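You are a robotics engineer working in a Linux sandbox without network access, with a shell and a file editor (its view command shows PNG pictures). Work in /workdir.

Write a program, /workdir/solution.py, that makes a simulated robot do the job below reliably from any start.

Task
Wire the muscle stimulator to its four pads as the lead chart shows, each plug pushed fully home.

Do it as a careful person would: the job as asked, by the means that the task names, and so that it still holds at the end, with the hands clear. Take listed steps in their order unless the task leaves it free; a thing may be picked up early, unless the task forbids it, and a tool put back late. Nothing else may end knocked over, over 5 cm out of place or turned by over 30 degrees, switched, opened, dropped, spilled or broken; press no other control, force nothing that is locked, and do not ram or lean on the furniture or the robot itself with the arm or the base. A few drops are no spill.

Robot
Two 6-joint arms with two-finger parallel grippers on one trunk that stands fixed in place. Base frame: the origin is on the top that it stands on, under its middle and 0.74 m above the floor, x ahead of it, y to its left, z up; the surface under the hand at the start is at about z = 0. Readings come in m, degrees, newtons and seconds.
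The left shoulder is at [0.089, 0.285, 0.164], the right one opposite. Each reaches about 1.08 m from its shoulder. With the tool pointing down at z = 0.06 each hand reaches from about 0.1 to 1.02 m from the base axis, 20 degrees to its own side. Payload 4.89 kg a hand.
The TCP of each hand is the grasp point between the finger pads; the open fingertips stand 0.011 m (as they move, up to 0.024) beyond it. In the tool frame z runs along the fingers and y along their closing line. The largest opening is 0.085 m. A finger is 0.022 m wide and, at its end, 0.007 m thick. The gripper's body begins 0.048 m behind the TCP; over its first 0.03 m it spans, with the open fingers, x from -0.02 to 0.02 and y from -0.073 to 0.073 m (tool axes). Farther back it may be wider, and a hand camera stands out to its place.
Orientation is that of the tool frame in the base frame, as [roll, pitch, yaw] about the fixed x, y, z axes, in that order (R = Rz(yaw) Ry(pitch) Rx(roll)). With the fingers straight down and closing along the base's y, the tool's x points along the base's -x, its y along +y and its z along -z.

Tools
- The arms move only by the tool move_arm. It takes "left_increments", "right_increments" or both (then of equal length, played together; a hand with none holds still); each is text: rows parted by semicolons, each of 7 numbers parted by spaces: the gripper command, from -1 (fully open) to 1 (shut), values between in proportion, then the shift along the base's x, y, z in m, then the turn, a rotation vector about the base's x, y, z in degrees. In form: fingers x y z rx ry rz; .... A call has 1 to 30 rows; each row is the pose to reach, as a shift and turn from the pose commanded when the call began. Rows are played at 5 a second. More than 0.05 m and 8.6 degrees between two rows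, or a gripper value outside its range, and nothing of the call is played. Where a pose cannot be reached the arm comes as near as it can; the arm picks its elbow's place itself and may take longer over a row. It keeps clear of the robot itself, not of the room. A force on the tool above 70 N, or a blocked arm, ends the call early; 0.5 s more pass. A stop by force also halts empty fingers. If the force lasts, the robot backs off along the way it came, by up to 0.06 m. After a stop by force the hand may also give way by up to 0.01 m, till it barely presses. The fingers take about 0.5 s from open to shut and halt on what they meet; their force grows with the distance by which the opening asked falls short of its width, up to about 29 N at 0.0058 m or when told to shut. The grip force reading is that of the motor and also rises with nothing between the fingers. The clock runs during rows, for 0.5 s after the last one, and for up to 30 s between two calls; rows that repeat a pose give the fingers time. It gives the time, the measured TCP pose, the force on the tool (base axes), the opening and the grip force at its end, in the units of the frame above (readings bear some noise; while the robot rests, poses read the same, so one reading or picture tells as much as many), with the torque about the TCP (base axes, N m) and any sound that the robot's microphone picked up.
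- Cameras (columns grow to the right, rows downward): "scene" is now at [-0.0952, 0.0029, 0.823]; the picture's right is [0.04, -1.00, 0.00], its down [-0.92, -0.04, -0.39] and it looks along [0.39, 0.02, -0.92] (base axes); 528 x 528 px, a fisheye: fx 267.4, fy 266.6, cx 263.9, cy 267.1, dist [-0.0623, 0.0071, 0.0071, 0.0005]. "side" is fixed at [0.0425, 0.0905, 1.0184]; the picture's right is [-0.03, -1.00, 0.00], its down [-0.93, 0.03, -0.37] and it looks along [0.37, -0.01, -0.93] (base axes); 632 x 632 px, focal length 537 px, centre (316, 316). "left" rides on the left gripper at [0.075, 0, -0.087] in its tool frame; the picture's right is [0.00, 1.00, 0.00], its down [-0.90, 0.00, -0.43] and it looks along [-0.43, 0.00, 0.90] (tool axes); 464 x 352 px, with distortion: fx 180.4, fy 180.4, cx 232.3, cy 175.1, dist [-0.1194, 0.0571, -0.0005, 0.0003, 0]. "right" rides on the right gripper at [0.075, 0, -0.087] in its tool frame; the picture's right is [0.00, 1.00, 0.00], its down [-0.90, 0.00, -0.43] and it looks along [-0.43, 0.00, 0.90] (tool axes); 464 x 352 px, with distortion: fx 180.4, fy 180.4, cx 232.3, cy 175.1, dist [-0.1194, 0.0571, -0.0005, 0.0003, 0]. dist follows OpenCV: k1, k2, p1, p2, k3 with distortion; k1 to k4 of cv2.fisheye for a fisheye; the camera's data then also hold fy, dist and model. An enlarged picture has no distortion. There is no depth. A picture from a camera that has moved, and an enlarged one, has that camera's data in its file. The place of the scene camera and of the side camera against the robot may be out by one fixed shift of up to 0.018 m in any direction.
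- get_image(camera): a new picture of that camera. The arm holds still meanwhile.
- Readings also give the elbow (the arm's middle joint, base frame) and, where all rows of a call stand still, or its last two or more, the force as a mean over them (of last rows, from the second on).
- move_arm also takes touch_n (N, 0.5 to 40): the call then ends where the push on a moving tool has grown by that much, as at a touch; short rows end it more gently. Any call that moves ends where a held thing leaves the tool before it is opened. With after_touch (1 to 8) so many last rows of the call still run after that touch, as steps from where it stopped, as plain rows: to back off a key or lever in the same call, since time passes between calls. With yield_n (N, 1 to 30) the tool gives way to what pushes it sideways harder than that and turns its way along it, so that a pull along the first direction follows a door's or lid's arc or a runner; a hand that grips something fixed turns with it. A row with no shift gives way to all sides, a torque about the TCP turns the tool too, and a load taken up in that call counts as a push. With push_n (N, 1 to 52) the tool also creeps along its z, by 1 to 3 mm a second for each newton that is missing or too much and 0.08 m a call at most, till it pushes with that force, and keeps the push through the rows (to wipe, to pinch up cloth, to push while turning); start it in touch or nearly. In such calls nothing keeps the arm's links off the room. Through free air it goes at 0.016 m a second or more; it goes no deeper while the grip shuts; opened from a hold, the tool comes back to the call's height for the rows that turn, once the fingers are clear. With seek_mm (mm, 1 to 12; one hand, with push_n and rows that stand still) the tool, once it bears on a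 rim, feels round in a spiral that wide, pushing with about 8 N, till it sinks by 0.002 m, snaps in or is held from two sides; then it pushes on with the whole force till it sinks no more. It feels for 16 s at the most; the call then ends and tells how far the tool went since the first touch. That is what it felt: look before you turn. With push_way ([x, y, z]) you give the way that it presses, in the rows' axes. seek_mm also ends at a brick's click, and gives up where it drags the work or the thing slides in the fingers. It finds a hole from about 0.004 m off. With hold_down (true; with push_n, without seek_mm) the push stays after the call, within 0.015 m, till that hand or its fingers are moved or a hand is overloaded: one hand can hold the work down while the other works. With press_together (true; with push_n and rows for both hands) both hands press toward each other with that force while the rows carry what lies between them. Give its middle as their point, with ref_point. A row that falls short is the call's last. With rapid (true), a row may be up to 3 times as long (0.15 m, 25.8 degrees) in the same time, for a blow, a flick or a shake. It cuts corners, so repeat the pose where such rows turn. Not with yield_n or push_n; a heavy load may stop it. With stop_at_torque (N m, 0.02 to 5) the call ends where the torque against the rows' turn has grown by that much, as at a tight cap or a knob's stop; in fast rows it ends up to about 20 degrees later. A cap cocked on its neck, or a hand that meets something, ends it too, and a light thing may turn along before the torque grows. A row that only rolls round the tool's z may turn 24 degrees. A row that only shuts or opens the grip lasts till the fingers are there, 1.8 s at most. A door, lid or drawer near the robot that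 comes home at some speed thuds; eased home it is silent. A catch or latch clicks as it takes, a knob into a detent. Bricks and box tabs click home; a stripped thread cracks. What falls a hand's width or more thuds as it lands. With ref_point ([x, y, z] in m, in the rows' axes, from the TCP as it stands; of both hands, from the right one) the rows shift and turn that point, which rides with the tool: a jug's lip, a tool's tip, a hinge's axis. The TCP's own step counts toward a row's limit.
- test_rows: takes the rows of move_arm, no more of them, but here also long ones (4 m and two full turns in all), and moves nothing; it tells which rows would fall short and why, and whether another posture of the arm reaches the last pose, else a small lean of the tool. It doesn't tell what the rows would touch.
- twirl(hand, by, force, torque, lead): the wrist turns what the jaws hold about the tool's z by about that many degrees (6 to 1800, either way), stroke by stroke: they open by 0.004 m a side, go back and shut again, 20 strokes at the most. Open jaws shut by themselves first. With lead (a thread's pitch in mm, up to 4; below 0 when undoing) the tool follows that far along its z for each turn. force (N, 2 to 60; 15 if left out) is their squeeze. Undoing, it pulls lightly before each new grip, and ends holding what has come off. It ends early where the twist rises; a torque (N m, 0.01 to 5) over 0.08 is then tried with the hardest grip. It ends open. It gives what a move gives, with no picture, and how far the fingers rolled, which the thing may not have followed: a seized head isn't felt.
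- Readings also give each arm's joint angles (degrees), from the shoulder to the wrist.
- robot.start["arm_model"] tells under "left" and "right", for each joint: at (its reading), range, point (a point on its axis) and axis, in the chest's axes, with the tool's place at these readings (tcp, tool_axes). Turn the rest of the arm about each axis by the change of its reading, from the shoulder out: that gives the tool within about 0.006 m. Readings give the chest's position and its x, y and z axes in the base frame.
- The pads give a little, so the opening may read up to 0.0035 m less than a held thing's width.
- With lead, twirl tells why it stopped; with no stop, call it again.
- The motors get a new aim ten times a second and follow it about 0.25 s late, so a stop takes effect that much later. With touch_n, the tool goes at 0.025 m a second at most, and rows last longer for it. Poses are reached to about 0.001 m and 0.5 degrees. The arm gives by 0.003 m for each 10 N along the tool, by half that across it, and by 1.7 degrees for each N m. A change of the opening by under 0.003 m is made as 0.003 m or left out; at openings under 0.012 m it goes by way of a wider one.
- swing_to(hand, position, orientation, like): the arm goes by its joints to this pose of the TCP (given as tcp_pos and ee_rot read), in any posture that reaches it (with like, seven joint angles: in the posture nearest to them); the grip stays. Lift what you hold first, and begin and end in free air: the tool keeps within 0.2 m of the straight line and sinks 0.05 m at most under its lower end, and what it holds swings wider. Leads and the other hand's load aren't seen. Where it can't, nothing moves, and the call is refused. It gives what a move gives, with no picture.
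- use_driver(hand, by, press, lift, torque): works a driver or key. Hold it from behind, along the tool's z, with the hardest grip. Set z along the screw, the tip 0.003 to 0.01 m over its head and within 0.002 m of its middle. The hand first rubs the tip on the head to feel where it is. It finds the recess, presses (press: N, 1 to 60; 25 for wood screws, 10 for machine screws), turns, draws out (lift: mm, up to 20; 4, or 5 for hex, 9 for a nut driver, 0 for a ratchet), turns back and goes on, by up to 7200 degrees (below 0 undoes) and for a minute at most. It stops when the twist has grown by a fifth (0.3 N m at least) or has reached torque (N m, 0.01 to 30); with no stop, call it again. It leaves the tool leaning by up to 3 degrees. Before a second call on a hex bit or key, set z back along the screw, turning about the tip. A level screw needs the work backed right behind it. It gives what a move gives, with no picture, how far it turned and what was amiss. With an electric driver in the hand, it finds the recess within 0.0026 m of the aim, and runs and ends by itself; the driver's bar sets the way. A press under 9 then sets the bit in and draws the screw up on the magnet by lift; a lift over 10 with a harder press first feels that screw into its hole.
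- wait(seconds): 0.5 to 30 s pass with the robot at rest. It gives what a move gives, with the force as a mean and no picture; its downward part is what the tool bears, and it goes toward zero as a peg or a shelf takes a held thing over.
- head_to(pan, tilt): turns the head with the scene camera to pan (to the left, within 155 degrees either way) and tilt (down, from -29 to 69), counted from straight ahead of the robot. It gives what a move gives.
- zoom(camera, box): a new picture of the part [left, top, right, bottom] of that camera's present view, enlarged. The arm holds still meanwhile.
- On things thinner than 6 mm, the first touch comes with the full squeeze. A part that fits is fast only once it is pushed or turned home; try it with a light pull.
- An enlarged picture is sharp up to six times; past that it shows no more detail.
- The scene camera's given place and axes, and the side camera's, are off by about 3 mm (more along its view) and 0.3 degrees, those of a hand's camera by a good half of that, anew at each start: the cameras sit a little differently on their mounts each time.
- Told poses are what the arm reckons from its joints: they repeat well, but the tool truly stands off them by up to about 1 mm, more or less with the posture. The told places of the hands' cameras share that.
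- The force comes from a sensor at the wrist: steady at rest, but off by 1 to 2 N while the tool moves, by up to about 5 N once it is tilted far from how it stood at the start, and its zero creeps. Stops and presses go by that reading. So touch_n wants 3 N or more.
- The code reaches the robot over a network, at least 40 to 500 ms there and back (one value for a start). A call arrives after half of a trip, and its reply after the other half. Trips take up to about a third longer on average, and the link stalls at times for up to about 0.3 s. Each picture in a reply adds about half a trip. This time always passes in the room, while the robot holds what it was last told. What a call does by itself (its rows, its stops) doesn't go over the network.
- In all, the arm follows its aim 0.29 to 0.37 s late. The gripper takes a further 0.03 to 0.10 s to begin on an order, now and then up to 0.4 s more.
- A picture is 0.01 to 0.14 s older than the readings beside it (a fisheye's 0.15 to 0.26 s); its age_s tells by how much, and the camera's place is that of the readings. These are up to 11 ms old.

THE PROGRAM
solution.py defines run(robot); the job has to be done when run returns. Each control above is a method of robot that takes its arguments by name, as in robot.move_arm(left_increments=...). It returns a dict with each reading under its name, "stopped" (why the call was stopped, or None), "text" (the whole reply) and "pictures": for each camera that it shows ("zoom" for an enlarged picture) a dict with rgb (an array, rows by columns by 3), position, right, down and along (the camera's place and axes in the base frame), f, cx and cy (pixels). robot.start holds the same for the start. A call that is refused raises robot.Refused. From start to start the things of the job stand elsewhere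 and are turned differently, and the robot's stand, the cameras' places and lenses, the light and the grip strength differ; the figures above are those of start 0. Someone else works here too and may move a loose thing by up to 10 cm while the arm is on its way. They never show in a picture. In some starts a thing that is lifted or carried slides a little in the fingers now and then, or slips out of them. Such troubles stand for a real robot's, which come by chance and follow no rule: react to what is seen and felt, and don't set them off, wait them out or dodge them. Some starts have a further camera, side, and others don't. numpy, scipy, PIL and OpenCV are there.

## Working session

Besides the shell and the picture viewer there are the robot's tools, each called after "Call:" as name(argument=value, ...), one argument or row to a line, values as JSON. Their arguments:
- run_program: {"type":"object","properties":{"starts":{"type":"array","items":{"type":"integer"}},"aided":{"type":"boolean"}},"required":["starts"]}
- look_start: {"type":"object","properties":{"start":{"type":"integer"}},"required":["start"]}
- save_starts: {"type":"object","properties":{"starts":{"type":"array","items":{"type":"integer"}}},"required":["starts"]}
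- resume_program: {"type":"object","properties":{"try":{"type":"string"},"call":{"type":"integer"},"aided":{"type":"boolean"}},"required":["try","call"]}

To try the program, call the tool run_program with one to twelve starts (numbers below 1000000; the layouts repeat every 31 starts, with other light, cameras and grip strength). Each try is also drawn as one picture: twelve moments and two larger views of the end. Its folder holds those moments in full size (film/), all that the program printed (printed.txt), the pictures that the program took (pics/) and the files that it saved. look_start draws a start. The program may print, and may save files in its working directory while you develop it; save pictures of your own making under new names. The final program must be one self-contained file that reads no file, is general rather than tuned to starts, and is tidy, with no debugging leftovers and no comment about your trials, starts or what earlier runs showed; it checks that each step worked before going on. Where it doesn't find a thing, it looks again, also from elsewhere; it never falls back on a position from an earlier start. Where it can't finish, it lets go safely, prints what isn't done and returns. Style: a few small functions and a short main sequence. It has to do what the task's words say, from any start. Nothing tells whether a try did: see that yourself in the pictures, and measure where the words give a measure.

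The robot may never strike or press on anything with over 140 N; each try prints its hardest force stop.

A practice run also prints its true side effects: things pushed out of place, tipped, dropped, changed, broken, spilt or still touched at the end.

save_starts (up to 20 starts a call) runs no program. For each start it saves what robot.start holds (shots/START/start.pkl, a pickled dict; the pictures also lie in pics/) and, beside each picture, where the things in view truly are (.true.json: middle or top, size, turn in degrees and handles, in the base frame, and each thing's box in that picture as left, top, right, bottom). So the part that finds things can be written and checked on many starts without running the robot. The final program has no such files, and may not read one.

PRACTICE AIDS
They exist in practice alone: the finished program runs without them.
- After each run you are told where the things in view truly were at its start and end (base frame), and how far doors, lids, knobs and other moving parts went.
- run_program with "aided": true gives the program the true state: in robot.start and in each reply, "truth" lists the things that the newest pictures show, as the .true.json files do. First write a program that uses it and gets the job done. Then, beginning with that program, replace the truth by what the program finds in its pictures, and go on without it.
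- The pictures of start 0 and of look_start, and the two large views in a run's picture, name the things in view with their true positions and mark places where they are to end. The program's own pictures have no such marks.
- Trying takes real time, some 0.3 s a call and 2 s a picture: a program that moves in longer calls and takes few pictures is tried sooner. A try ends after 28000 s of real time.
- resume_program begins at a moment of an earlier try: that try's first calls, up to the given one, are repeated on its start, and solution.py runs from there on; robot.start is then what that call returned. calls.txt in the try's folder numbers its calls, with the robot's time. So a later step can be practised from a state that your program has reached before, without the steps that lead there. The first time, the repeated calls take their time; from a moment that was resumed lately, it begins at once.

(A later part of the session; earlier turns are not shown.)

```bash
cd /workdir && cat src/p2_arm.py src/p3_scene.py
```

```text
# ---------------------------------------------------------------- the arms

SHOULDER, UPPER_ARM, FOREARM, SIDESTEP, WRIST, TOOL = np.array([0.06, -0.42, 0.164]), 0.425, 0.392, 0.134, 0.1, 0.242
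MIRROR = {'right': np.array([1, 1, 1]), 'left': np.array([1, -1, 1])}
LIMITS = np.array([[-160, 160], [-85, 100], [12, 158], [-58, 265], [15, 165], [-168, 168]])
OTHER = {'right': 'left', 'left': 'right'}
ARMS_APART = 0.03
PARK = np.array([80, -15, 45, 30, 90, 0])
FINGERTIP, PAD_HALF = 0.0235, 0.011
LENS_PLACE, LENS_AXES = np.array([0.075, 0, -0.087]), np.array([[0, -0.9, -0.43], [1, 0, 0], [0, -0.43, 0.9]])
# Balls (x, y, z, radius) that cover the nearly shut hand and its camera, in the tool frame.
HAND_BALLS = np.array([(x, side * y, z, r) for side in (1, -1) for x, y, z, r in (
    (0.006, 0.017, 0.018, 0.005), (-0.006, 0.017, 0.018, 0.005), (0, 0.014, 0.005, 0.01), (0, 0.019, -0.01, 0.012),
    (0, 0.03, -0.03, 0.016), (0, 0.038, -0.05, 0.018), (0, 0.048, -0.07, 0.019))] + [
    (0.081, 0, -0.1, 0.026), (0.05, 0, -0.125, 0.02), (0, 0, -0.1, 0.04), (0, 0, -0.14, 0.04), (0, 0, -0.19, 0.042)])
FINGER_BALLS = HAND_BALLS[:, 2] > 0


def ball_chain(start, end, radius, count):
    return np.c_[np.linspace(start, end, count), np.full(count, radius)]


POST_BALLS = np.vstack([ball_chain([0, 0, 0.02], [-0.1, 0, 0.8], 0.03, 20), [[0.035, 0, 0.085, 0.03]]])


def forward(hand, q):
    """The TCP pose at these joint angles, and balls covering the arm's outer links and its base."""
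    pan, lift, elbow, pitch, swing, roll = np.radians(q)
    out, side = np.array([np.cos(pan), np.sin(pan), 0]), np.array([-np.sin(pan), np.cos(pan), 0])
    joint = SHOULDER + UPPER_ARM * (np.sin(lift) * out + np.cos(lift) * UP)
    wrist = joint + FOREARM * (np.sin(lift + elbow) * out + np.cos(lift + elbow) * UP)
    slope = lift + elbow - pitch
    ahead, below = np.cos(slope) * out - np.sin(slope) * UP, -np.sin(slope) * out - np.cos(slope) * UP
    flange = wrist + SIDESTEP * side + WRIST * ahead
    z = np.sin(swing) * below + np.cos(swing) * side
    x = -np.cos(roll) * ahead - np.sin(roll) * np.cross(z, ahead)
    links = np.vstack([ball_chain(flange, flange - WRIST * ahead, 0.045, 3),
                       ball_chain(wrist + 0.07 * side, wrist - 0.013 * side, 0.045, 3),
                       ball_chain(wrist, joint, 0.045, 8), ball_chain(joint, joint + 0.147 * side, 0.058, 3),
                       ball_chain(joint + 0.138 * side, SHOULDER + 0.138 * side, 0.052, 8)[1:-1]])
    base = np.vstack([ball_chain(SHOULDER * [1, 1, 0], SHOULDER - 0.1 * UP, 0.075, 2),
                      ball_chain(SHOULDER - 0.06 * UP, SHOULDER + 0.02 * UP, 0.06, 3),
                      ball_chain(SHOULDER + 0.05 * side, SHOULDER + 0.155 * side, 0.058, 4)])
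    m = MIRROR[hand]
    R = np.c_[x * m, np.cross(z * m, x * m), z * m]
    return ((flange + TOOL * z) * m, R), links * np.r_[m, 1], base * np.r_[m, 1]


def hand_balls(pose):
    return np.c_[HAND_BALLS[:, :3] @ pose[1].T + pose[0], HAND_BALLS[:, 3]]


def arm_balls(hand, q):
    pose, links, base = forward(hand, q)
    return np.vstack([hand_balls(pose), links, base])


def gaps_between(ours, theirs):
    """For each of our balls, the gap to the nearest of theirs."""
    return (cdist(ours[:, :3], theirs[:, :3]) - theirs[:, 3]).min(1) - ours[:, 3]


def inverse(hand, pose):
    """Joint angles for a TCP pose, elbow up, or None."""
    p, x, z = (v * MIRROR[hand] for v in (pose[0], pose[1][:, 0], pose[1][:, 2]))
    flange = p - TOOL * z - SHOULDER
    if np.hypot(*flange[:2]) <= SIDESTEP:
        return None
    pan = np.arctan2(flange[1], flange[0]) - np.arcsin(SIDESTEP / np.hypot(*flange[:2]))
    out, side = np.array([np.cos(pan), np.sin(pan), 0]), np.array([-np.sin(pan), np.cos(pan), 0])
    slope = np.arctan2(-z @ out, -z[2])
    ahead = np.cos(slope) * out - np.sin(slope) * UP
    wrist = flange - SIDESTEP * side - WRIST * ahead
    cosine = (wrist @ wrist - UPPER_ARM ** 2 - FOREARM ** 2) / (2 * UPPER_ARM * FOREARM)
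    if abs(cosine) > 1:
        return None
    elbow = np.arccos(cosine)
    lift = np.arctan2(wrist @ out, wrist[2]) - np.arctan2(FOREARM * np.sin(elbow), UPPER_ARM + FOREARM * cosine)
    q = np.degrees([pan, lift, elbow, lift + elbow - slope, np.arccos(np.clip(z @ side, -1, 1)),
                    np.arctan2(-x @ np.cross(z, ahead), -x @ ahead)])
    return q if ((q > LIMITS[:, 0]) & (q < LIMITS[:, 1])).all() else None


def shifted(pose, by):
    return pose[0] + by, pose[1]


def between(a, b, share):
    turning = Rotation.from_matrix(b[1] @ a[1].T).as_rotvec(degrees=True)
    return a[0] + share * (b[0] - a[0]), turn(turning, share) @ a[1]


def rows_apart(a, b, step):
    return max(np.linalg.norm(a[0] - b[0]) / step, angle_of(a[1] @ b[1].T) / 7)


def straight(start, end, step):
    """Poses along a straight line, one for each row."""
    count = max(1, int(np.ceil(rows_apart(start, end, step))))
    return [between(start, end, k / count) for k in range(1, count + 1)]


def swung(hand, start, end, step):
    """Poses on the way from one set of joint angles to another, one for each row."""
    probe = [forward(hand, q)[0] for q in np.linspace(start, end, 13)]
    count = int(np.ceil(12.5 * max(rows_apart(a, b, step) for a, b in zip(probe, probe[1:]))))
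    return [forward(hand, q)[0] for q in np.linspace(start, end, count + 1)[1:]]


class Arm:
    """One arm, with its latest readings, balls that cover it and the pose that it was last told."""

    def __init__(self, robot, hand):
        self.robot, self.hand = robot, hand
        self.read(robot.start)
        self.told, self.opening, self.taken_at = self.pose, min(self.width, 0.085), None

    def read(self, reply):
        def value(name):
            return np.array(reply[f'{self.hand}_{name}'])
        self.pose = value('tcp_pos'), Rotation.from_euler('xyz', value('ee_rot'), degrees=True).as_matrix()
        self.q, self.width, self.force = np.delete(value('joint angles'), 2), value('width'), value('wrist_force')
        self.stopped = reply['stopped']
        self.balls = arm_balls(self.hand, self.q)

    def play(self, poses, **options):
        """Go through these poses; False if the arm was stopped or fell short."""
        for first in range(0, len(poses), 20):
            part, start = poses[first:first + 20], self.told
            rows = [[1 - self.opening / 0.0425, *(p - start[0]),
                     *Rotation.from_matrix(R @ start[1].T).as_rotvec(degrees=True)] for p, R in part]
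            text = '; '.join(' '.join(f'{number:.5f}' for number in row) for row in rows)
            self.read(self.robot.move_arm(**{f'{self.hand}_increments': text}, **options))
            load, (p, R) = np.linalg.norm(self.force), part[-1]
            if self.stopped or np.linalg.norm(self.pose[0] - p) > 0.003 + 0.0004 * load \
                    or angle_of(self.pose[1] @ R.T) > 3 + 0.1 * load:
                self.told = self.pose
                return False
            self.told = between(part[-1], self.pose, 0.25 if load < 2.5 else 0)
        return True

    def follow(self, poses, **options):
        if not self.play(poses, **options):
            raise Trouble(f'the {self.hand} arm did not get there: {self.stopped}')

    def go(self, pose, step=0.04, **options):
        self.follow(straight(self.told, pose, step), **options)

    def grip(self, opening):
        self.opening = opening
        self.play([self.told])

    def take(self):
        self.taken_at = self.pose
        self.grip(0)

    def look(self, at=None, zoom=1.0):
        """An undistorted picture from the hand camera: all of its view, or enlarged round a point."""
        lens, (p, R) = self.robot.start['pictures'][self.hand], self.pose
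        size = np.array(lens['rgb'].shape[1::-1])
        middle = size / 2
        if at is not None:
            ray = (R.T @ (at - p) - LENS_PLACE) @ LENS_AXES
            middle = np.clip(lens['f'] * ray[:2] / ray[2] + middle, size / zoom / 2, size - size / zoom / 2)
        box = np.r_[middle - size / zoom / 2, middle + size / zoom / 2]
        return self.robot.zoom(camera=self.hand, box=np.round(box).astype(int).tolist())['pictures']['zoom']


# ---------------------------------------------------------------- the scene

@dataclass
class Lead:
    """A line of the chart. Each end ('pad', 'output') that was put in is noted with how it was held, and its gap."""
    colour: str
    output: int
    letter: str
    pad: int
    seated: dict = field(default_factory=dict)
    gaps: dict = field(default_factory=dict)
    setbacks: list = field(default_factory=list)
    moved: bool = False

    def undone(self):
        return [end for end in THINGS if self.gaps.get(end, PIN) > HOME]


@dataclass
class Scene:
    """What the head camera shows. Marks are the points of the table that have a lead's colour."""
    eye: np.ndarray
    arms: dict
    leads: list
    poses: dict
    wall: float = 9.0
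    clutter: np.ndarray = None
    marks: dict = field(default_factory=dict)
    cords: dict = field(default_factory=dict)
    plugs: dict = field(default_factory=dict)
    obstacles: list = field(default_factory=list)
    braces: dict = field(default_factory=dict)

    def hole(self, lead, end):
        """Where this end of the lead belongs, and the way that it goes in."""
        pose = self.poses[end]
        if end == 'pad':
            return placed(pose, PADS[lead.pad]), -UP
        return placed(pose, SOCKETS[lead.output]), heading(pose[3])

    def seated_body(self, lead, end, length):
        hole, way = self.hole(lead, end)
        return hole - np.linspace(0.004, length, 8)[:, None] * way

    def shadow(self, points):
        """The points of the table that these points hide from the head camera."""
        return (self.eye + (points - self.eye) * self.eye[2] / (self.eye[2] - points[..., 2:]))[..., :2]

    def map_obstacles(self):
        """List what stands on the table, each as the points that it covers and its height."""
        board, case = self.poses['pad'], self.poses['output']
        found = [(self.clutter, 0.2), (footprint(case, CASE), CASE_TOP), (footprint(board, BOARD), BOARD_TOP),
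                 (np.vstack([ring(pad, 0.012, 12)[0] for pad in placed(board, PADS)]), PADS[0, 2])]
        for lead in self.leads:
            for end in lead.seated:
                body = self.seated_body(lead, end, 0.045)
                found.append((np.vstack([ring(point, PLUG_RADIUS, 6)[0] for point in body]), body[-1, 2] + PLUG_RADIUS))
        self.obstacles = [(cKDTree(points[:, :2]), top) for points, top in found if len(points)]
        self.braces = {}


def footprint(pose, box, z=0):
    return placed(pose, at_height(grid(box[::2], box[1::2], 0.005), z).reshape(-1, 3))


def distance_to(xy, points, most=1.0):
    """How far each of the places xy lies from the nearest of the points, on the table."""
    if not len(points):
        return np.full(np.shape(xy)[:-1], most)
    tree = cKDTree(np.asarray(points)[:, :2])
    return np.minimum(tree.query(np.asarray(xy)[..., :2], distance_upper_bound=most)[0], most)


def near(xy, points, distance):
    return distance_to(xy, points, distance) < distance


class Head:
    """The camera on the robot's head."""

    def __init__(self, robot):
        self.robot, self.lens, self.chart, self.first_clutter = robot, None, None, None

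    def aim(self, pan):
        self.robot.head_to(pan=pan, tilt=67)
        self.lens = self.robot.get_image(camera='scene')['pictures']['scene']

    def look(self, points):
        """An undistorted picture that takes in these points."""
        pixels = project(self.lens, points)
        middle, half = (pixels.min(0) + pixels.max(0)) / 2, np.ptp(pixels, axis=0).max() / 2
        box = np.clip([middle - half, middle + half], 0, self.lens['rgb'].shape[1::-1]).ravel()
        return self.robot.zoom(camera='scene', box=np.round(box).astype(int).tolist())['pictures']['zoom']

    def look_over(self, xs, ys):
        return self.look([[x, y, 0] for x in np.linspace(*xs, 3) for y in np.linspace(*ys, 3)])

    def behind_chart(self, xy):
        """Which places on the table the chart hides."""
        sheet = np.linalg.inv(chart_sheet(find_bars(self.chart)))
        spots = cv2.perspectiveTransform(project(self.chart, at_height(xy, 0)), sheet)
        return inside(spots[..., 0], spots[..., 1], (-0.3, 1.3, -2.5, 3.6))


def find_wall(view, xy):
    """The y of the dark crease at the foot of a wall to the left, if there is one."""
    profile = np.median(view[xy[:, 0, 0] > 0.25].mean(-1), 0)
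    dip = (ndimage.gaussian_filter1d(profile, 12) - ndimage.gaussian_filter1d(profile, 2)) * (xy[0, :, 1] > 0.5)
    return xy[0, dip.argmax(), 1] if dip.max() > 0.1 else 9.0


def large_parts(mask, gap, area, step):
    """The parts of a mask, joined over this gap, that cover at least this area."""
    parts, _ = ndimage.label(cv2.dilate(np.uint8(mask), disc(gap, step)))
    return (np.bincount(parts.ravel(), mask.ravel())[parts] * step ** 2 > area) & (parts > 0)


def find_clutter(view, step, known):
    """Mask of whatever else stands on the table, with all that it hides."""
    edges = (ndimage.gaussian_gradient_magnitude(view.mean(-1), 0.002 / step) > 15 * step) & ~known
    edges &= large_parts(edges, 0.012, 0.0006, step)
    border = int(0.05 / step)
    closed = cv2.morphologyEx(np.pad(np.uint8(edges), border), cv2.MORPH_CLOSE, disc(0.06, step))
    closed[-border:] = closed[:, :border] = 1
    filled = ndimage.binary_fill_holes(closed)[border:-border, border:-border]
    return filled & large_parts(filled, step, 0.003, step)


def find_flats(pics):
    """Poses of the board, which takes the leads' pad ends, and of the stimulator."""
    yaws = range(-45, 46, 3)
    poses = {'pad': find_flat(pics, 'pad', (0.1, -0.3), (0.55, 0.6), yaws, 0.45),
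             'output': find_flat(pics, 'output', (0.2, -0.1), (0.5, 0.7), yaws, 0.35)}
    if any(pose is None for pose in poses.values()):
        raise Trouble('the pad board or the stimulator is not in view')
    return poses


def find_leads(scene, masks, xy, step):
    """Note the marks of each lead, and the loose plugs and the cord of those that are not yet wired."""
    for colour, mask in masks.items():
        mask = mask * large_parts(mask > 0.5, 0.009, 0.00012, step)
        scene.marks[colour], scene.cords[colour], scene.plugs[colour] = xy[mask > 0.5], [], []
        lead = next(lead for lead in scene.leads if lead.colour == colour)
        if len(lead.seated) < 2 and len(scene.marks[colour]):
            crop = ndimage.find_objects(cv2.dilate(np.uint8(mask > 0.5), disc(0.02, step)))[0]
            seated = [spot for end in lead.seated for spot in scene.shadow(scene.seated_body(lead, end, 0.05))]
            cord = find_cord(mask[crop], xy[crop], step, range(0, 180, 10), 0.015)
            plugs = find_plugs(mask[crop], xy[crop], step, range(0, 360, 10))
            scene.cords[colour] = [spot for spot in cord if not near(spot, seated, 0.05)]
            scene.plugs[colour] = [plug for plug in plugs if not near(plug, seated, 0.02)][:2 - len(lead.seated)]


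def check_seats(head, scene, end):
    """Measure how deep the plugs at this end sit; those that are gone count as loose again."""
    pose, box = scene.poses[end], BOARD if end == 'pad' else (-0.12, 0.06, -0.11, 0.11)
    pic = head.look(footprint(pose, box, 0.04))
    scene.poses[end] = fit_flat(pic, end, pose)
    for lead in scene.leads:
        if end in lead.seated:
            lead.gaps[end] = seat_gap(pic, lead.colour, *scene.hole(lead, end))
            if lead.gaps[end] is None:
                del lead.gaps[end], lead.seated[end]
    scene.poses[end] = pose


def survey(head, arms, leads):
    """Find everything on the table; both arms have to be parked."""
    pics = [head.look_over((0.02, 0.66), (y - 0.24, y + 0.24)) for y in (-0.24, 0.22, 0.7)]
    scene, step = Scene(pics[0]['position'], arms, leads, find_flats(pics)), 0.0015
    for end in THINGS:
        if any(end in lead.seated for lead in leads):
            check_seats(head, scene, end)
    board, case = scene.poses['pad'], scene.poses['output']
    xy = grid((0.0, -0.5), (0.66, 1.0), step)
    view = top_view(pics, at_height(xy, 0.004))
    scene.wall = find_wall(view, xy)
    bases = near(xy, scene.shadow(np.vstack([forward(hand, PARK)[2][:, :3] for hand in MIRROR])), 0.085)
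    post = near(xy, scene.shadow(POST_BALLS[[0, 1, 2, -1], :3]), 0.07)
    label = near(xy, scene.shadow(footprint(case, LABEL, CASE_TOP)), 0.008)
    body = np.vstack([footprint(case, CASE, z) for z in np.linspace(0, CASE_TOP, 5)])
    things = near(xy, np.vstack([scene.shadow(body), footprint(board, BOARD)[:, :2]]), 0.025)
    masks = {colour: lead_mask(view, colour, step) * ~(label | bases) for colour in HUES}
    coloured = cv2.dilate(np.uint8(sum(masks.values()) > 0.5), disc(0.022, step)) > 0
    clutter = head.behind_chart(xy) | find_clutter(
        view, step, bases | post | things | coloured | (xy[..., 1] > scene.wall - 0.03))
    if head.first_clutter is None:
        head.first_clutter = clutter
    scene.clutter = xy[::4, ::4][(clutter | head.first_clutter)[::4, ::4]]
    find_leads(scene, {colour: mask * ~clutter * (xy[..., 1] < scene.wall + 0.01) for colour, mask in masks.items()},
               xy, step)
    scene.map_obstacles()
    return scene


def look_at_chart(head):
    """An enlarged picture of the lead chart."""
    for y in (0.15, -0.1, 0.4, -0.35):
        wide = head.look_over((0.45, 0.9), (y - 0.28, y + 0.28))
        with suppress(Trouble):
            corners = np.float32([[[-0.4, -2.5], [1.4, -2.5], [-0.4, 4], [1.4, 4]]])
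            pixels = cv2.perspectiveTransform(corners, chart_sheet(find_bars(wide)))[0] - [wide['cx'], wide['cy']]
            return head.look(wide['position'] + wide['along'] * wide['f'] + pixels @ [wide['right'], wide['down']])
    raise Trouble('the lead chart is not in view')


def read_wiring(head):
    """The leads as the chart lists them, each with its output and its pad."""
    head.chart = look_at_chart(head)
    board = find_flats([head.look_over((0.02, 0.66), (y - 0.24, y + 0.24)) for y in (-0.1, 0.35)])['pad']
    letters = read_pads(head.look(footprint(board, 1.15 * np.array(BOARD))), board)
    return [Lead(colour, output, letter, letters.index(letter))
            for output, (colour, letter) in enumerate(read_chart(head.chart))]


# ---------------------------------------------------------------- keeping clear

def clearance(scene, hand, pose, alone=False):
    """The least gap, at this pose, between the arm and the scene, itself and (unless alone) the other arm."""
    q = inverse(hand, pose)
    if q is None:
        return -1
    (_, links, base), tool = forward(hand, q), hand_balls(pose)
    balls = np.vstack([tool, links])
    gaps = [scene.wall - 0.005 - (balls[:, 1] + balls[:, 3]).max(),
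            np.subtract(*np.vstack([tool[~FINGER_BALLS], links])[:, 2:].T).min() + 0.01,
            gaps_between(balls[:len(tool) + 6], base).min() - 0.036, gaps_between(tool, links[8:]).min() - 0.03,
            gaps_between(balls, POST_BALLS).min()]
    for tree, top in scene.obstacles:
        gaps.append((np.hypot(tree.query(balls[:, :2])[0], np.maximum(balls[:, 2] - top, 0)) - balls[:, 3]).min())
    if not alone:
        gaps.append(gaps_between(np.vstack([balls, base]), scene.arms[OTHER[hand]].balls).min() - ARMS_APART)
    return min(gaps)


def room(scene, hand, *poses):
    return min(clearance(scene, hand, pose) for pose in poses)


def best_of(options, gap_of, enough=0.015, least=0.002):
    """Of (cost, option) pairs, the option with the most room for its cost; None if none has room."""
    best, score = None, -np.inf
    for cost, option in sorted(options, key=lambda pair: pair[0]):
        if enough - cost <= score:
            break
        gap = min(gap_of(option), enough)
        if gap > least and gap - cost > score:
            best, score = option, gap - cost
    return best


def travel(arm, scene, goal, via=(), step=0.045, least=-0.005):
    """Swing the arm to a pose, raising it or swinging it out on the way as far as it takes to pass everything."""
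    stops = [inverse(arm.hand, pose) for pose in (arm.told, *via, goal)]
    stops[0] = arm.q if stops[0] is None else stops[0]
    if any(q is None for q in stops):
        raise Trouble(f'that is out of the {arm.hand} arm\'s reach')

    def path(detours):
        first, last = (q - [out, rise, 0, rise / 2, 0, 0] for q, (out, rise) in zip((stops[0], stops[-1]), detours))
        corners = [stops[0], first, *stops[1:-1], last, stops[-1]]
        return [pose for a, b in zip(corners, corners[1:]) for pose in swung(arm.hand, a, b, step)] or [goal]

    def gap(detours):
        least_gap, floor = 1, min(arm.told[0][2], goal[0][2]) - 0.04
        for pose in path(detours):
            if least_gap > least and min(np.linalg.norm(pose[0] - end[0]) for end in (arm.told, goal)) > 0.03:
                least_gap = min(least_gap, clearance(scene, arm.hand, pose), pose[0][2] - floor)
        return least_gap
    options = product([(0, 0), (0, 10), (0, 20), (0, 35), (15, 5), (30, 15)], repeat=2)
    detours = best_of([(np.sum(detours) / 4000, detours) for detours in options], gap, 0.025, least)
    if detours is None:
        raise Trouble(f'the {arm.hand} arm has no clear way there')
    arm.follow(path(detours))


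def park(arm, scene):
    travel(arm, scene, forward(arm.hand, PARK)[0], least=-9)
```

```bash
cd /workdir && cat src/p4_plugs.py
```

```text
# ---------------------------------------------------------------- taking a plug

GAPE = 0.026
LEANS = {'pad': (48, 42, 55, 36), 'output': (7, 16, -5, -12)}


def tool_axes(way, across, lean):
    """Tool axes with the fingers leaning from 'across' toward 'way', and the camera on that side."""
    way, side, across = plug_axes(way, across).T
    z = np.sin(np.radians(lean)) * way + np.cos(np.radians(lean)) * across
    return np.c_[np.cross(side, z), side, z]


def grasp_pose(spot, lean, behind, height):
    """TCP pose with the pads' lowest corner at this height, this far behind a spot on the table."""
    R = tool_axes(heading(spot[3]), -UP, lean)
    corner = at_height(spot[:2], height) - behind * heading(spot[3])
    return corner - R @ [-PAD_HALF * np.sign(lean), 0, FINGERTIP], R


def plug_grasp(plug, lean):
    """TCP pose that takes a lying plug by the rear part of its body."""
    rise, slope = PLUG_RADIUS - 0.0004, np.radians(abs(lean))
    span = min(rise / np.tan(slope), 2 * PAD_HALF * np.cos(slope)) - rise * np.tan(slope)
    return grasp_pose(plug, lean, 0.006 + max(-lean / 2000, 0) + np.sign(lean) * span / 2, 0.0004)


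def planned_hold(lean):
    """The middle and the axis, in the tool frame, of a plug taken with this lean."""
    p, R = plug_grasp(np.zeros(4), lean)
    return (PLUG_RADIUS * UP - p) @ R, X @ R


def in_base(pose, hold):
    return pose[0] + pose[1] @ hold[0], pose[1] @ hold[1]


def backed(pose, distance):
    return shifted(pose, -distance * pose[1][:, 2])


def grasp_room(scene, hand, colour, grasp, opening, own):
    """The least gap round the hand as it comes down on a lead, whose own half width is given."""
    gaps = [room(scene, hand, *(backed(grasp, distance) for distance in (0, 0.045, 0.09)))]
    for other, marks in scene.marks.items():
        x, y, z = ((at_height(marks, 0.003) - grasp[0]) @ grasp[1]).T
        apart = np.max([abs(x) - PAD_HALF, abs(y) - opening / 2 - 0.007, z - FINGERTIP], 0)
        gaps.append(0.004 + 3 * apart[(abs(y) > own) | (other != colour)].min(initial=1))
    return min(gaps)


def plug_room(scene, lead, plug, hand, lean):
    return grasp_room(scene, hand, lead.colour, plug_grasp(plug, lean), GAPE, 0.011)


def usable_grips(scene, lead, end):
    """(cost, hand, lean of the fingers) for each way in which this end can be put in."""
    grips = []
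    for hand, (rank, lean) in product(MIRROR, enumerate(LEANS[end])):
        if choice := choose_across(scene, lead, end, hand, planned_hold(lean)):
            grips.append((0.002 * rank + choice[1], hand, lean))
    if not grips:
        raise Trouble(f'its {end} is out of reach')
    return grips


def setbacks_at(lead, spot):
    return sum(near(spot, [other], 0.025) for other in lead.setbacks)


def lies_well(scene, lead):
    """Whether a loose lead lies near its pad, under nothing and with nothing tall in between."""
    marks, hole = scene.marks[lead.colour], scene.hole(lead, 'pad')[0]
    if len(scene.plugs[lead.colour]) < 2 or not near(np.array(scene.plugs[lead.colour]), [hole], 0.47).all():
        return False
    tall = np.vstack([scene.clutter, footprint(scene.poses['output'], CASE)[:, :2]])
    return lead.moved or not (near(np.linspace(marks[::10], hole[:2], 20), tall, 0.012).any()
                              or near(marks, footprint(scene.poses['pad'], BOARD), 0.005).any())


def choose_plug(scene, lead, grips):
    """(plug, hand, lean) for the lead's next end, such that a loose second plug can be taken after it; or None."""
    plugs, end = scene.plugs[lead.colour], lead.undone()[0]
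    if not lead.seated and not lies_well(scene, lead):
        return None

    def gap(option):
        second = [other for other in plugs if other is not option[0]]
        return min([plug_room(scene, lead, *option)]
                   + [max(plug_room(scene, lead, other, *grip[1:]) for grip in grips['output']) for other in second])
    return best_of([(cost + distance_to(plug, [scene.hole(lead, end)[0]]) / 1000 + 0.004 * setbacks_at(lead, plug),
                     (plug, hand, lean))
                    for plug in plugs for cost, hand, lean in grips[end] if setbacks_at(lead, plug) < 2], gap)


def sight(arm, colour, spot, z, finder):
    """Of the poses that the finder picks out in the hand camera's view, the one most like this spot."""
    step = 0.001
    xy = grid(spot[:2] - 0.06, spot[:2] + 0.06, step)
    view = top_view([arm.look(at_height(spot[:2], z), 2.2)], at_height(xy, z))
    found = [other for other in finder(lead_mask(view, colour, step), xy, step, spot[3] + np.arange(-30, 31, 3))
             if near(other, [spot], 0.03)]
    if not found:
        raise Trouble(f'the {colour} lead is not where it was')
    return min(found, key=lambda other: np.linalg.norm(other[:2] - spot[:2]) + abs(other[3] - spot[3]) / 2000)


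def come_down(arm, scene, grasp):
    """Lower the open fingers to a grasp on the table, feeling for anything beneath them."""
    if clearance(scene, arm.hand, grasp) < -0.012:
        raise Trouble('there is no room for the hand')
    arm.go(shifted(backed(grasp, 0.012), 0.01 * UP), 0.03)
    arm.play(straight(arm.told, grasp, 0.004), touch_n=6)
    if np.linalg.norm(arm.pose[0] - grasp[0]) > 0.0028:
        raise Trouble('something lies in the way of the fingers')


def pick_plug(arm, scene, colour, plug, lean):
    """Pick a plug off the table; gives its middle and axis in the tool frame."""
    arm.opening = GAPE
    travel(arm, scene, backed(plug_grasp(plug, lean), 0.09))
    plug = sight(arm, colour, plug, PLUG_RADIUS, find_plugs)
    come_down(arm, scene, plug_grasp(plug, lean))
    middle = at_height(plug[:2], PLUG_RADIUS)
    middle, axis = fit_plug(arm.look(middle, 4.5), colour, middle, heading(plug[3]), (0.003, 0.003, 0.003, 5, 3))
    hold = (middle - arm.pose[0]) @ arm.pose[1] * [1, 0, 1], unit(axis @ arm.pose[1] * [1, 0, 1])
    DEBUG.append(('hold', *hold))
    arm.take()
    arm.go(shifted(arm.told, 0.08 * UP), 0.02)
    return check_hold(arm, colour, hold)


def check_hold(arm, colour, hold):
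    """How the plug sits in the fingers now."""
    if not 0.009 < arm.width < 0.0135:
        raise Trouble(f'the {colour} plug is not in the fingers')
    pic = arm.look(in_base(arm.pose, hold)[0] + 0.003 * arm.pose[1] @ hold[1], 4.5)
    hold = hold[0] * [1, 0, 1] + finger_middle(pic, arm.pose, arm.width) * Y, hold[1]
    middle, axis = in_base(arm.pose, hold)
    slid = (fit_plug(pic, colour, middle, axis, (0.004, 0.001, 0.0002, 0.1, 0.1))[0] - middle) @ axis
    return hold[0] + slid * hold[1], hold[1]


def let_go(arm, opening=GAPE):
    arm.grip(opening)
    arm.taken_at, clear = None, backed(arm.told, 0.04)
    arm.play(straight(arm.told, clear, 0.02) + straight(clear, shifted(clear, 0.06 * UP), 0.03))


# ---------------------------------------------------------------- plugging in

MISSES = (0, 0), (0, 1.6), (0, -1.6), (1.5, 0), (-1.5, 0), (0, 3.2), (0, -3.2)


def entry_pose(hold, hole, way, across, depth):
    """TCP pose that puts the held pin's tip this deep into a hole, with the fingers leaning to 'across'."""
    R = plug_axes(way, across) @ plug_axes(hold[1], UP).T
    return hole + (depth - PIN - BODY / 2) * way - R @ hold[0], R


def viewpoints(hold, end, hole, way, across):
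    """Poses from which the hand camera takes in the whole thing, and from which it aims."""
    pose = entry_pose(hold, hole, way, across, 0)
    if end == 'pad':
        return shifted(pose, 0.13 * UP - 0.06 * across), shifted(pose, 0.04 * UP)
    return shifted(pose, 0.05 * way + 0.06 * UP - 0.08 * across), shifted(pose, 0.025 * way + 0.068 * UP)


def stretch(hand, pose):
    """The share of its length that the arm needs for a pose."""
    q = inverse(hand, pose)
    return 9 if q is None else np.cos(np.radians(q[2] / 2))


def brace_options(scene, hand):
    """Costs and poses for pressing on the stimulator with this hand, and the balls that then cover its arm."""
    if hand not in scene.braces:
        found = []
        for v, side, lean, yaw in product((-0.065, 0, 0.065), range(-120, 121, 30), (15, 35, 55), (-90, 0, 90, 180)):
            R = turn(heading(side + 90), lean) @ tool_axes(heading(yaw), -UP, 0)
            pose = placed(scene.poses['output'], [0.025, v, CASE_TOP + 0.018]) - FINGERTIP * R[:, 2], R
            if stretch(hand, pose) < 0.97 and clearance(scene, hand, pose, alone=True) > 0.006:
                found.append((lean / 10000, pose, arm_balls(hand, inverse(hand, pose))))
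        scene.braces[hand] = found
    return scene.braces[hand]


def brace_gaps(scene, hand, poses):
    """For each way of bracing with the other hand, the room that it leaves this one at these poses."""
    options = brace_options(scene, OTHER[hand])
    if not options or any(inverse(hand, pose) is None for pose in poses):
        return np.array([-1])
    ours = np.vstack([arm_balls(hand, inverse(hand, pose)) for pose in poses])
    return gaps_between(np.vstack([balls for *_, balls in options]), ours).reshape(len(options), -1).min(1) - ARMS_APART


def choose_across(scene, lead, end, hand, hold):
    """The way that the fingers lean to at the hole, and its cost; None if they have no room there."""
    hole, way = scene.hole(lead, end)
    if end == 'pad':
        options = [(abs(a - 90) / 30000, heading(a) * MIRROR[hand]) for a in range(-90, 270, 15)]
    else:
        options = [(a ** 2 / 250000, turn(way, a) @ -UP) for a in range(-55, 56, 5)]

    def gap(option):
        poses = [entry_pose(hold, hole, way, option[0], depth) for depth in (-0.012, PIN)]
        views = viewpoints(hold, end, hole, way, option[0])
        least = min(room(scene, hand, *poses, *views), *((0.985 - stretch(hand, pose)) / 3 for pose in (*poses, *views)))
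        return min(least, brace_gaps(scene, hand, poses).max() / 2) if end == 'output' and least > 0 else least
    return best_of([(cost, (across, cost)) for cost, across in options], gap, 0.008, 0)


def carry(arm, scene, lead, end, hold):
    """Bring the held plug over its hole and find the thing again there; gives the way the fingers lean to."""
    for _ in range(3):
        choice = choose_across(scene, lead, end, arm.hand, hold)
        if choice is None:
            raise Trouble('there is no room to put its plug in')
        across, via, before = choice[0], [], scene.poses[end]
        goal = viewpoints(hold, end, *scene.hole(lead, end), across)[0]
        if lead.seated and arm.taken_at is not None and np.linalg.norm(goal[0] - arm.told[0]) > 0.2:
            anchor = scene.hole(lead, *lead.seated)[0]
            tops = [(at_height(anchor[:2], z), goal[1]) for z in (0.38, 0.34, 0.3, 0.26, 0.22)]
            via = [top for top in tops if clearance(scene, arm.hand, top) > 0][:1]
        travel(arm, scene, goal, via, 0.035)
        pic = arm.look(placed(before, [0, 0, 0.04]), 1.25)
        pose = find_flat([pic], end, before[:2] - 0.12, before[:2] + 0.12, before[3] + np.arange(-30, 31, 3), 0.3)
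        if pose is None:
            raise Trouble(f'the {THINGS[end]} is not where it was')
        scene.poses[end] = pose
        scene.map_obstacles()
        if np.linalg.norm(pose[:2] - before[:2]) < 0.03 and abs(pose[3] - before[3]) < 10:
            scene.poses[end] = fit_flat(pic, end, pose)
            return across
    raise Trouble(f'the {THINGS[end]} does not keep still')


def depth_of(arm, hold, hole, way):
    middle, axis = in_base(arm.pose, hold)
    return (middle + (BODY / 2 + PIN) * axis - hole) @ way


def take_aim(arm, scene, lead, end, hold, across):
    """Measure the thing from close by; gives its hole and the way in."""
    hole, way = scene.hole(lead, end)
    arm.go(viewpoints(hold, end, hole, way, across)[1], 0.03)
    middle = hole if end == 'pad' else placed(scene.poses[end], [0.01, 0, CASE_TOP])
    scene.poses[end] = fit_flat(arm.look(middle, 2 if end == 'pad' else 1.5), end, scene.poses[end])
    return scene.hole(lead, end)


def brace(scene, hand, home):
    """Hold the stimulator down with the other hand, clear of this one as it pushes on to the home pose."""
    arm, gaps = scene.arms[OTHER[hand]], brace_gaps(scene, hand, [scene.arms[hand].pose, home])
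    pose = best_of([(cost, (pose, gap)) for (cost, pose, _), gap in zip(brace_options(scene, arm.hand), gaps)],
                   lambda option: min(option[1], 0.015 + clearance(scene, arm.hand, backed(option[0], 0.06))),
                   0.04, -0.005)
    if pose is None:
        raise Trouble('there is no room to hold the stimulator')
    arm.opening = 0.004
    travel(arm, scene, backed(pose[0], 0.06))
    arm.go(pose[0], 0.02)
    free = arm.force[2]
    arm.play([arm.told] * 10, push_n=25, push_way=[0, 0, -1], hold_down=True)
    if arm.force[2] - free < 12:
        raise Trouble(f'the {arm.hand} hand does not bear on the stimulator')


def unbrace(scene):
    for arm in scene.arms.values():
        if arm.opening == 0.004 and arm.pose[0][2] < 0.2:
            clear = shifted(arm.pose, 0.018 * UP)
            arm.play([clear] + straight(clear, backed(clear, 0.06), 0.03))
            park(arm, scene)


def find_hole(arm, hold, hole, way, across):
    """Try the pin lightly at and round the aim; True once it enters."""
    for miss in MISSES:
        aim = hole + plug_axes(way, across)[:, 1:] @ miss / 1000
        arm.follow([entry_pose(hold, aim, way, across, -0.003)])
        arm.play(straight(arm.told, entry_pose(hold, aim, way, across, 0.008), 0.0016), touch_n=10)
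        DEBUG.append(('peck', miss, round(float(depth_of(arm, hold, hole, way)) * 1e3, 1), hold))
        if depth_of(arm, hold, hole, way) > 0.004:
            return True
        arm.follow([entry_pose(hold, aim, way, across, -0.005)])
    return False


def push_home(arm, hold, hole, way):
    """Push the entered plug on, then ease off."""
    left = PIN - depth_of(arm, hold, hole, way)
    arm.play(straight(arm.pose, shifted(arm.pose, (left + 0.006) * way), 0.006))
    DEBUG.append(('pushed', round(float(depth_of(arm, hold, hole, way)) * 1e3, 1), round(float(arm.force @ way), 1)))
    arm.play([shifted(arm.pose, -0.0005 * way)])
    DEBUG.append(('resid', (in_base(arm.pose, hold)[0] + BODY / 2 * in_base(arm.pose, hold)[1] - hole) @ plug_axes(way, arm.pose[1][:, 2]) * 1e3))
    DEBUG.append(arm.look(in_base(arm.pose, hold)[0], 4.5)['f'])


def plug_in(scene, lead, plug, hand, lean):
    """Pick up a plug and put it into the lead's next hole."""
    arm, end = scene.arms[hand], lead.undone()[0]
    hold = pick_plug(arm, scene, lead.colour, plug, lean)
    across = carry(arm, scene, lead, end, hold)
    for _ in range(2):
        hole, way = take_aim(arm, scene, lead, end, hold, across)
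        hold = check_hold(arm, lead.colour, hold)
        before = entry_pose(hold, hole, way, across, -0.012)
        above = shifted(before, 0.068 * UP * (end == 'output'))
        arm.follow(straight(arm.told, above, 0.03) + straight(above, before, 0.025))
        if end == 'output':
            brace(scene, hand, entry_pose(hold, hole, way, across, PIN))
        if find_hole(arm, hold, hole, way, across):
            push_home(arm, hold, hole, way)
            lead.seated[end] = hand, hold
            return let_go(arm)
        arm.go(before)
        unbrace(scene)
        arm.go(above, 0.025)
    raise Trouble(f'the {lead.colour} plug does not enter its hole')


def push_again(scene, lead, end):
    """Take hold of a plug that stands out of its hole, and push it home."""
    hand, hold = lead.seated[end]
    arm = scene.arms[hand]
    arm.opening = GAPE
    across = carry(arm, scene, lead, end, hold)
    hole, way = take_aim(arm, scene, lead, end, hold, across)
    grasp = entry_pose(hold, hole, way, across, PIN - lead.gaps[end])
    arm.go(backed(grasp, 0.04), 0.03)
    arm.go(grasp, 0.005, touch_n=8)
    arm.grip(0)
    if end == 'output':
        brace(scene, hand, entry_pose(hold, hole, way, across, PIN))
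    push_home(arm, hold, hole, way)
    let_go(arm)
```

```bash
cd /workdir && cat src/p5_cords.py src/p6_main.py
```

```text
# ---------------------------------------------------------------- moving a lead by its cord

PINCH = 0.016


def choose_pinch(scene, lead):
    """(hand, spot, lean, length of cord to the nearest loose plug): mid-cord, or near the plug of a half-wired lead."""
    marks, plugs = scene.marks[lead.colour], scene.plugs[lead.colour]
    if not scene.cords[lead.colour]:
        raise Trouble(f'the {lead.colour} lead is not in view')
    if lead.seated:
        wanted, ends = 0.09, plugs or [marks[distance_to(marks, scene.hole(lead, *lead.seated)[:1]).argmax()]]
    else:
        wanted, ends = CORD / 2, plugs or [marks[marks[:, 0].argmin()]]
    options = []
    for spot, hand, flip, lean in product(scene.cords[lead.colour], MIRROR, (0, 180), (0, -20, 20)):
        hang = float(distance_to(spot, ends))
        cost = (abs(hang - wanted) / 5 + abs(lean) / 4000 + 0.004 * (spot[1] * MIRROR[hand][1] > 0.15)
                + 0.02 * setbacks_at(lead, spot))
        options.append((cost, (hand, spot + [0, 0, 0, flip], lean, min(hang, CORD / 2))))

    def gap(option):
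        hand, spot, lean, _ = option
        grasp = grasp_pose(spot, lean, 0, 0)
        return min(grasp_room(scene, hand, lead.colour, grasp, PINCH, 0.006),
                   clearance(scene, hand, shifted(grasp, 0.35 * UP)))
    choice = best_of(options, gap)
    if choice is None:
        raise Trouble(f'there is no room to take the {lead.colour} lead')
    return choice


def landings(scene, lead, length):
    """(cost, place) pairs: free places for the plugs of a lead whose cord is laid out along the place's heading."""
    hard = np.vstack([scene.clutter, POST_BALLS[[0, -1], :2]]
                     + [footprint(scene.poses[end], box)[:, :2] for end, box in (('pad', BOARD), ('output', CASE))])
    soft = np.vstack([marks for colour, marks in scene.marks.items() if colour != lead.colour])
    xy = grid((0.12, -0.34), (0.5, 0.3), 0.02).reshape(-1, 2)
    far = distance_to(xy, scene.hole(lead, 'pad')[:1])
    for yaw in range(-90, 91, 15):
        line = xy[:, None] + np.linspace(-0.035, length + 0.02, 10)[:, None] * heading(yaw)[:2]
        gaps = [distance_to(line, points, 0.1) for points in (hard, soft)]
        plugs, cord = np.minimum(*gaps)[:, :3].min(1), gaps[0].min(1)
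        costs = (np.maximum(0.075 - plugs, 0) + np.maximum(max(0.05, length - 0.2) - cord, 0) / 2 + np.maximum(far - 0.25, 0) / 10
                 + np.maximum(0.04 - gaps[1], 0).mean(1) / 3 + abs(yaw) / 30000)
        for k in np.flatnonzero((plugs > 0.035) & (cord > 0.015) & (far < 0.42)):
            yield costs[k], np.r_[xy[k], 0, yaw]


def plan_carry(scene, lead, grips, hand, grasp, hang):
    """Poses that lift a pinched cord, carry it over everything and lay it out where its plugs can be taken."""
    drop = hang if lead.seated else CORD - hang
    height, length = min(drop + 0.19, 0.52), min(drop, 0.33)
    top = next(pose for z in (height, height - 0.06, 0.35) if inverse(hand, pose := shifted(grasp, z * UP)) is not None)
    anchors = [scene.hole(lead, end)[0] for end in lead.seated]

    def poses(option):
        place, side = option
        R, way = tool_axes(heading(place[3] + side), -UP, 0), heading(place[3])
        corners = [top, (at_height(place[:2], top[0][2]), R), (at_height(place[:2], drop + 0.04), R),
                   (at_height(place[:2], 0.032 if hang > 0.07 else 0.06) + (length + 0.02) * way, R)]
        return [pose for a, b in zip(corners, corners[1:]) for pose in straight(a, b, 0.025)]

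    def gap(option):
        plugs = [option[0] + [*side * heading(option[0][3] + 90), 180] for side in (-0.025, 0.025)]
        gaps = [max(room(scene, taker, *(backed(plug_grasp(plug, lean), distance) for distance in (0, 0.09)))
                    for _, taker, lean in sorted(choices)[:3]) for plug in plugs for choices in grips.values()]
        if min(gaps) < 0:
            return -1
        path = poses(option)
        slack = [CORD - hang - 0.04 - np.linalg.norm(pose[0] - anchor) for pose in path for anchor in anchors]
        return min(*gaps, room(scene, hand, *path[::-2]), *slack)
    options = sorted(landings(scene, lead, length), key=lambda pair: pair[0])[:400]
    choice = best_of([(cost, (place, side)) for cost, place in options for side in (90, -90)], gap)
    if choice is None:
        raise Trouble(f'there is no free place for the {lead.colour} lead')
    DEBUG.append(('landing', choice))
    return top, poses(choice)


def move_lead(scene, lead, hand, spot, lean, plan):
    """Carry a lead by its cord to where its plugs can be taken."""
    arm, (top, path) = scene.arms[hand], plan
    arm.opening = PINCH
    travel(arm, scene, backed(grasp_pose(spot, lean, 0, 0), 0.09))
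    spot = sight(arm, lead.colour, spot, 0.0015, lambda *view: find_cord(*view, 0.003))
    come_down(arm, scene, grasp_pose(spot, lean, 0, -0.001))
    arm.take()
    arm.go(shifted(arm.told, 0.05 * UP), 0.01, touch_n=12)
    if not 0.0012 < arm.width < 0.0135:
        raise Trouble(f'the {lead.colour} cord is not in the fingers')
    arm.go(top, 0.02)
    lead.moved = True
    arm.follow(path)
    let_go(arm, PINCH)


# ---------------------------------------------------------------- the job

def urgency(scene, lead):
    """Half-wired leads come first, then those that lie before the sockets, then the rest from the right."""
    marks = scene.marks[lead.colour]
    in_the_way = near(marks, footprint(scene.poses['output'], (-0.18, -0.05, -0.11, 0.11)), 0.005).sum() > 50
    left = not len(marks) or marks[:, 1].mean() > scene.poses['pad'][1] + 0.1
    return len(lead.setbacks) // 3, not lead.seated, not in_the_way, left, lead.output


def plan_step(scene, lead):
    """What to do next for a lead: the place that is concerned, the action and its further arguments."""
    end = lead.undone()[0]
    if end in lead.seated:
        return scene.hole(lead, end)[0], push_again, [end]
    grips = {end: usable_grips(scene, lead, end) for end in THINGS if end not in lead.seated}
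    if choice := choose_plug(scene, lead, grips):
        return choice[0], plug_in, choice
    hand, spot, lean, hang = choose_pinch(scene, lead)
    DEBUG.append(('pinch', hand, spot, lean, hang))
    return spot, move_lead, (hand, spot, lean, plan_carry(scene, lead, grips, hand, grasp_pose(spot, lean, 0, 0), hang))


def withdraw(scene):
    """Put back what a hand still holds, and park both arms."""
    unbrace(scene)
    for arm in scene.arms.values():
        if arm.taken_at is not None:
            with suppress(Trouble):
                arm.play(straight(arm.told, shifted(arm.told, 0.03 * UP), 0.02))
                travel(arm, scene, shifted(arm.taken_at, 0.04 * UP), step=0.03)
                arm.play(straight(arm.told, shifted(arm.taken_at, 0.003 * UP), 0.005), touch_n=6)
        if arm.opening == 0 or arm.pose[0][2] < 0.1:
            let_go(arm)
        if abs(arm.q - PARK).max() > 3:
            park(arm, scene)


def take_step(scene):
    """Do one step for the most urgent lead that allows one."""
    for lead in sorted((lead for lead in scene.leads if lead.undone()), key=lambda lead: urgency(scene, lead)):
        try:
            place, action, arguments = plan_step(scene, lead)
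        except Trouble as trouble:
            print(f'{lead.colour} lead: {trouble}')
            continue
        DEBUG.append(('work', lead.colour, lead.undone()[0], action.__name__, place, arguments[1:] if action is plug_in else ''))
        try:
            action(scene, lead, *arguments)
        except Trouble as trouble:
            print(f'{lead.colour} lead: {trouble}')
            lead.setbacks.append(place[:2])
        return withdraw(scene)
    raise Trouble('no lead can be worked on')


def clear_the_view(arms):
    """Raise both arms, then swing them to where they are parked."""
    for arm in arms.values():
        arm.opening = GAPE
        arm.play(swung(arm.hand, arm.q, np.r_[arm.q[0], PARK[1:]], 0.045))
    for arm in arms.values():
        arm.play(swung(arm.hand, arm.q, PARK, 0.045))


def run(robot):
    arms, head, leads = {hand: Arm(robot, hand) for hand in MIRROR}, Head(robot), []
    pans = [0, 15, -15, 30, 0, 8]
    clear_the_view(arms)
    head.aim(pans.pop(0))
    for _ in range(DEV_STEPS):
        try:
            leads = leads or read_wiring(head)
            scene = survey(head, arms, leads)
            if not any(lead.undone() for lead in leads):
                return
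            take_step(scene)
        except Trouble as trouble:
            print(trouble)
            if not pans:
                break
            head.aim(pans.pop(0))
    print('Not done:', [(lead.colour, lead.undone()) for lead in leads])


DEV_STEPS = 24
```

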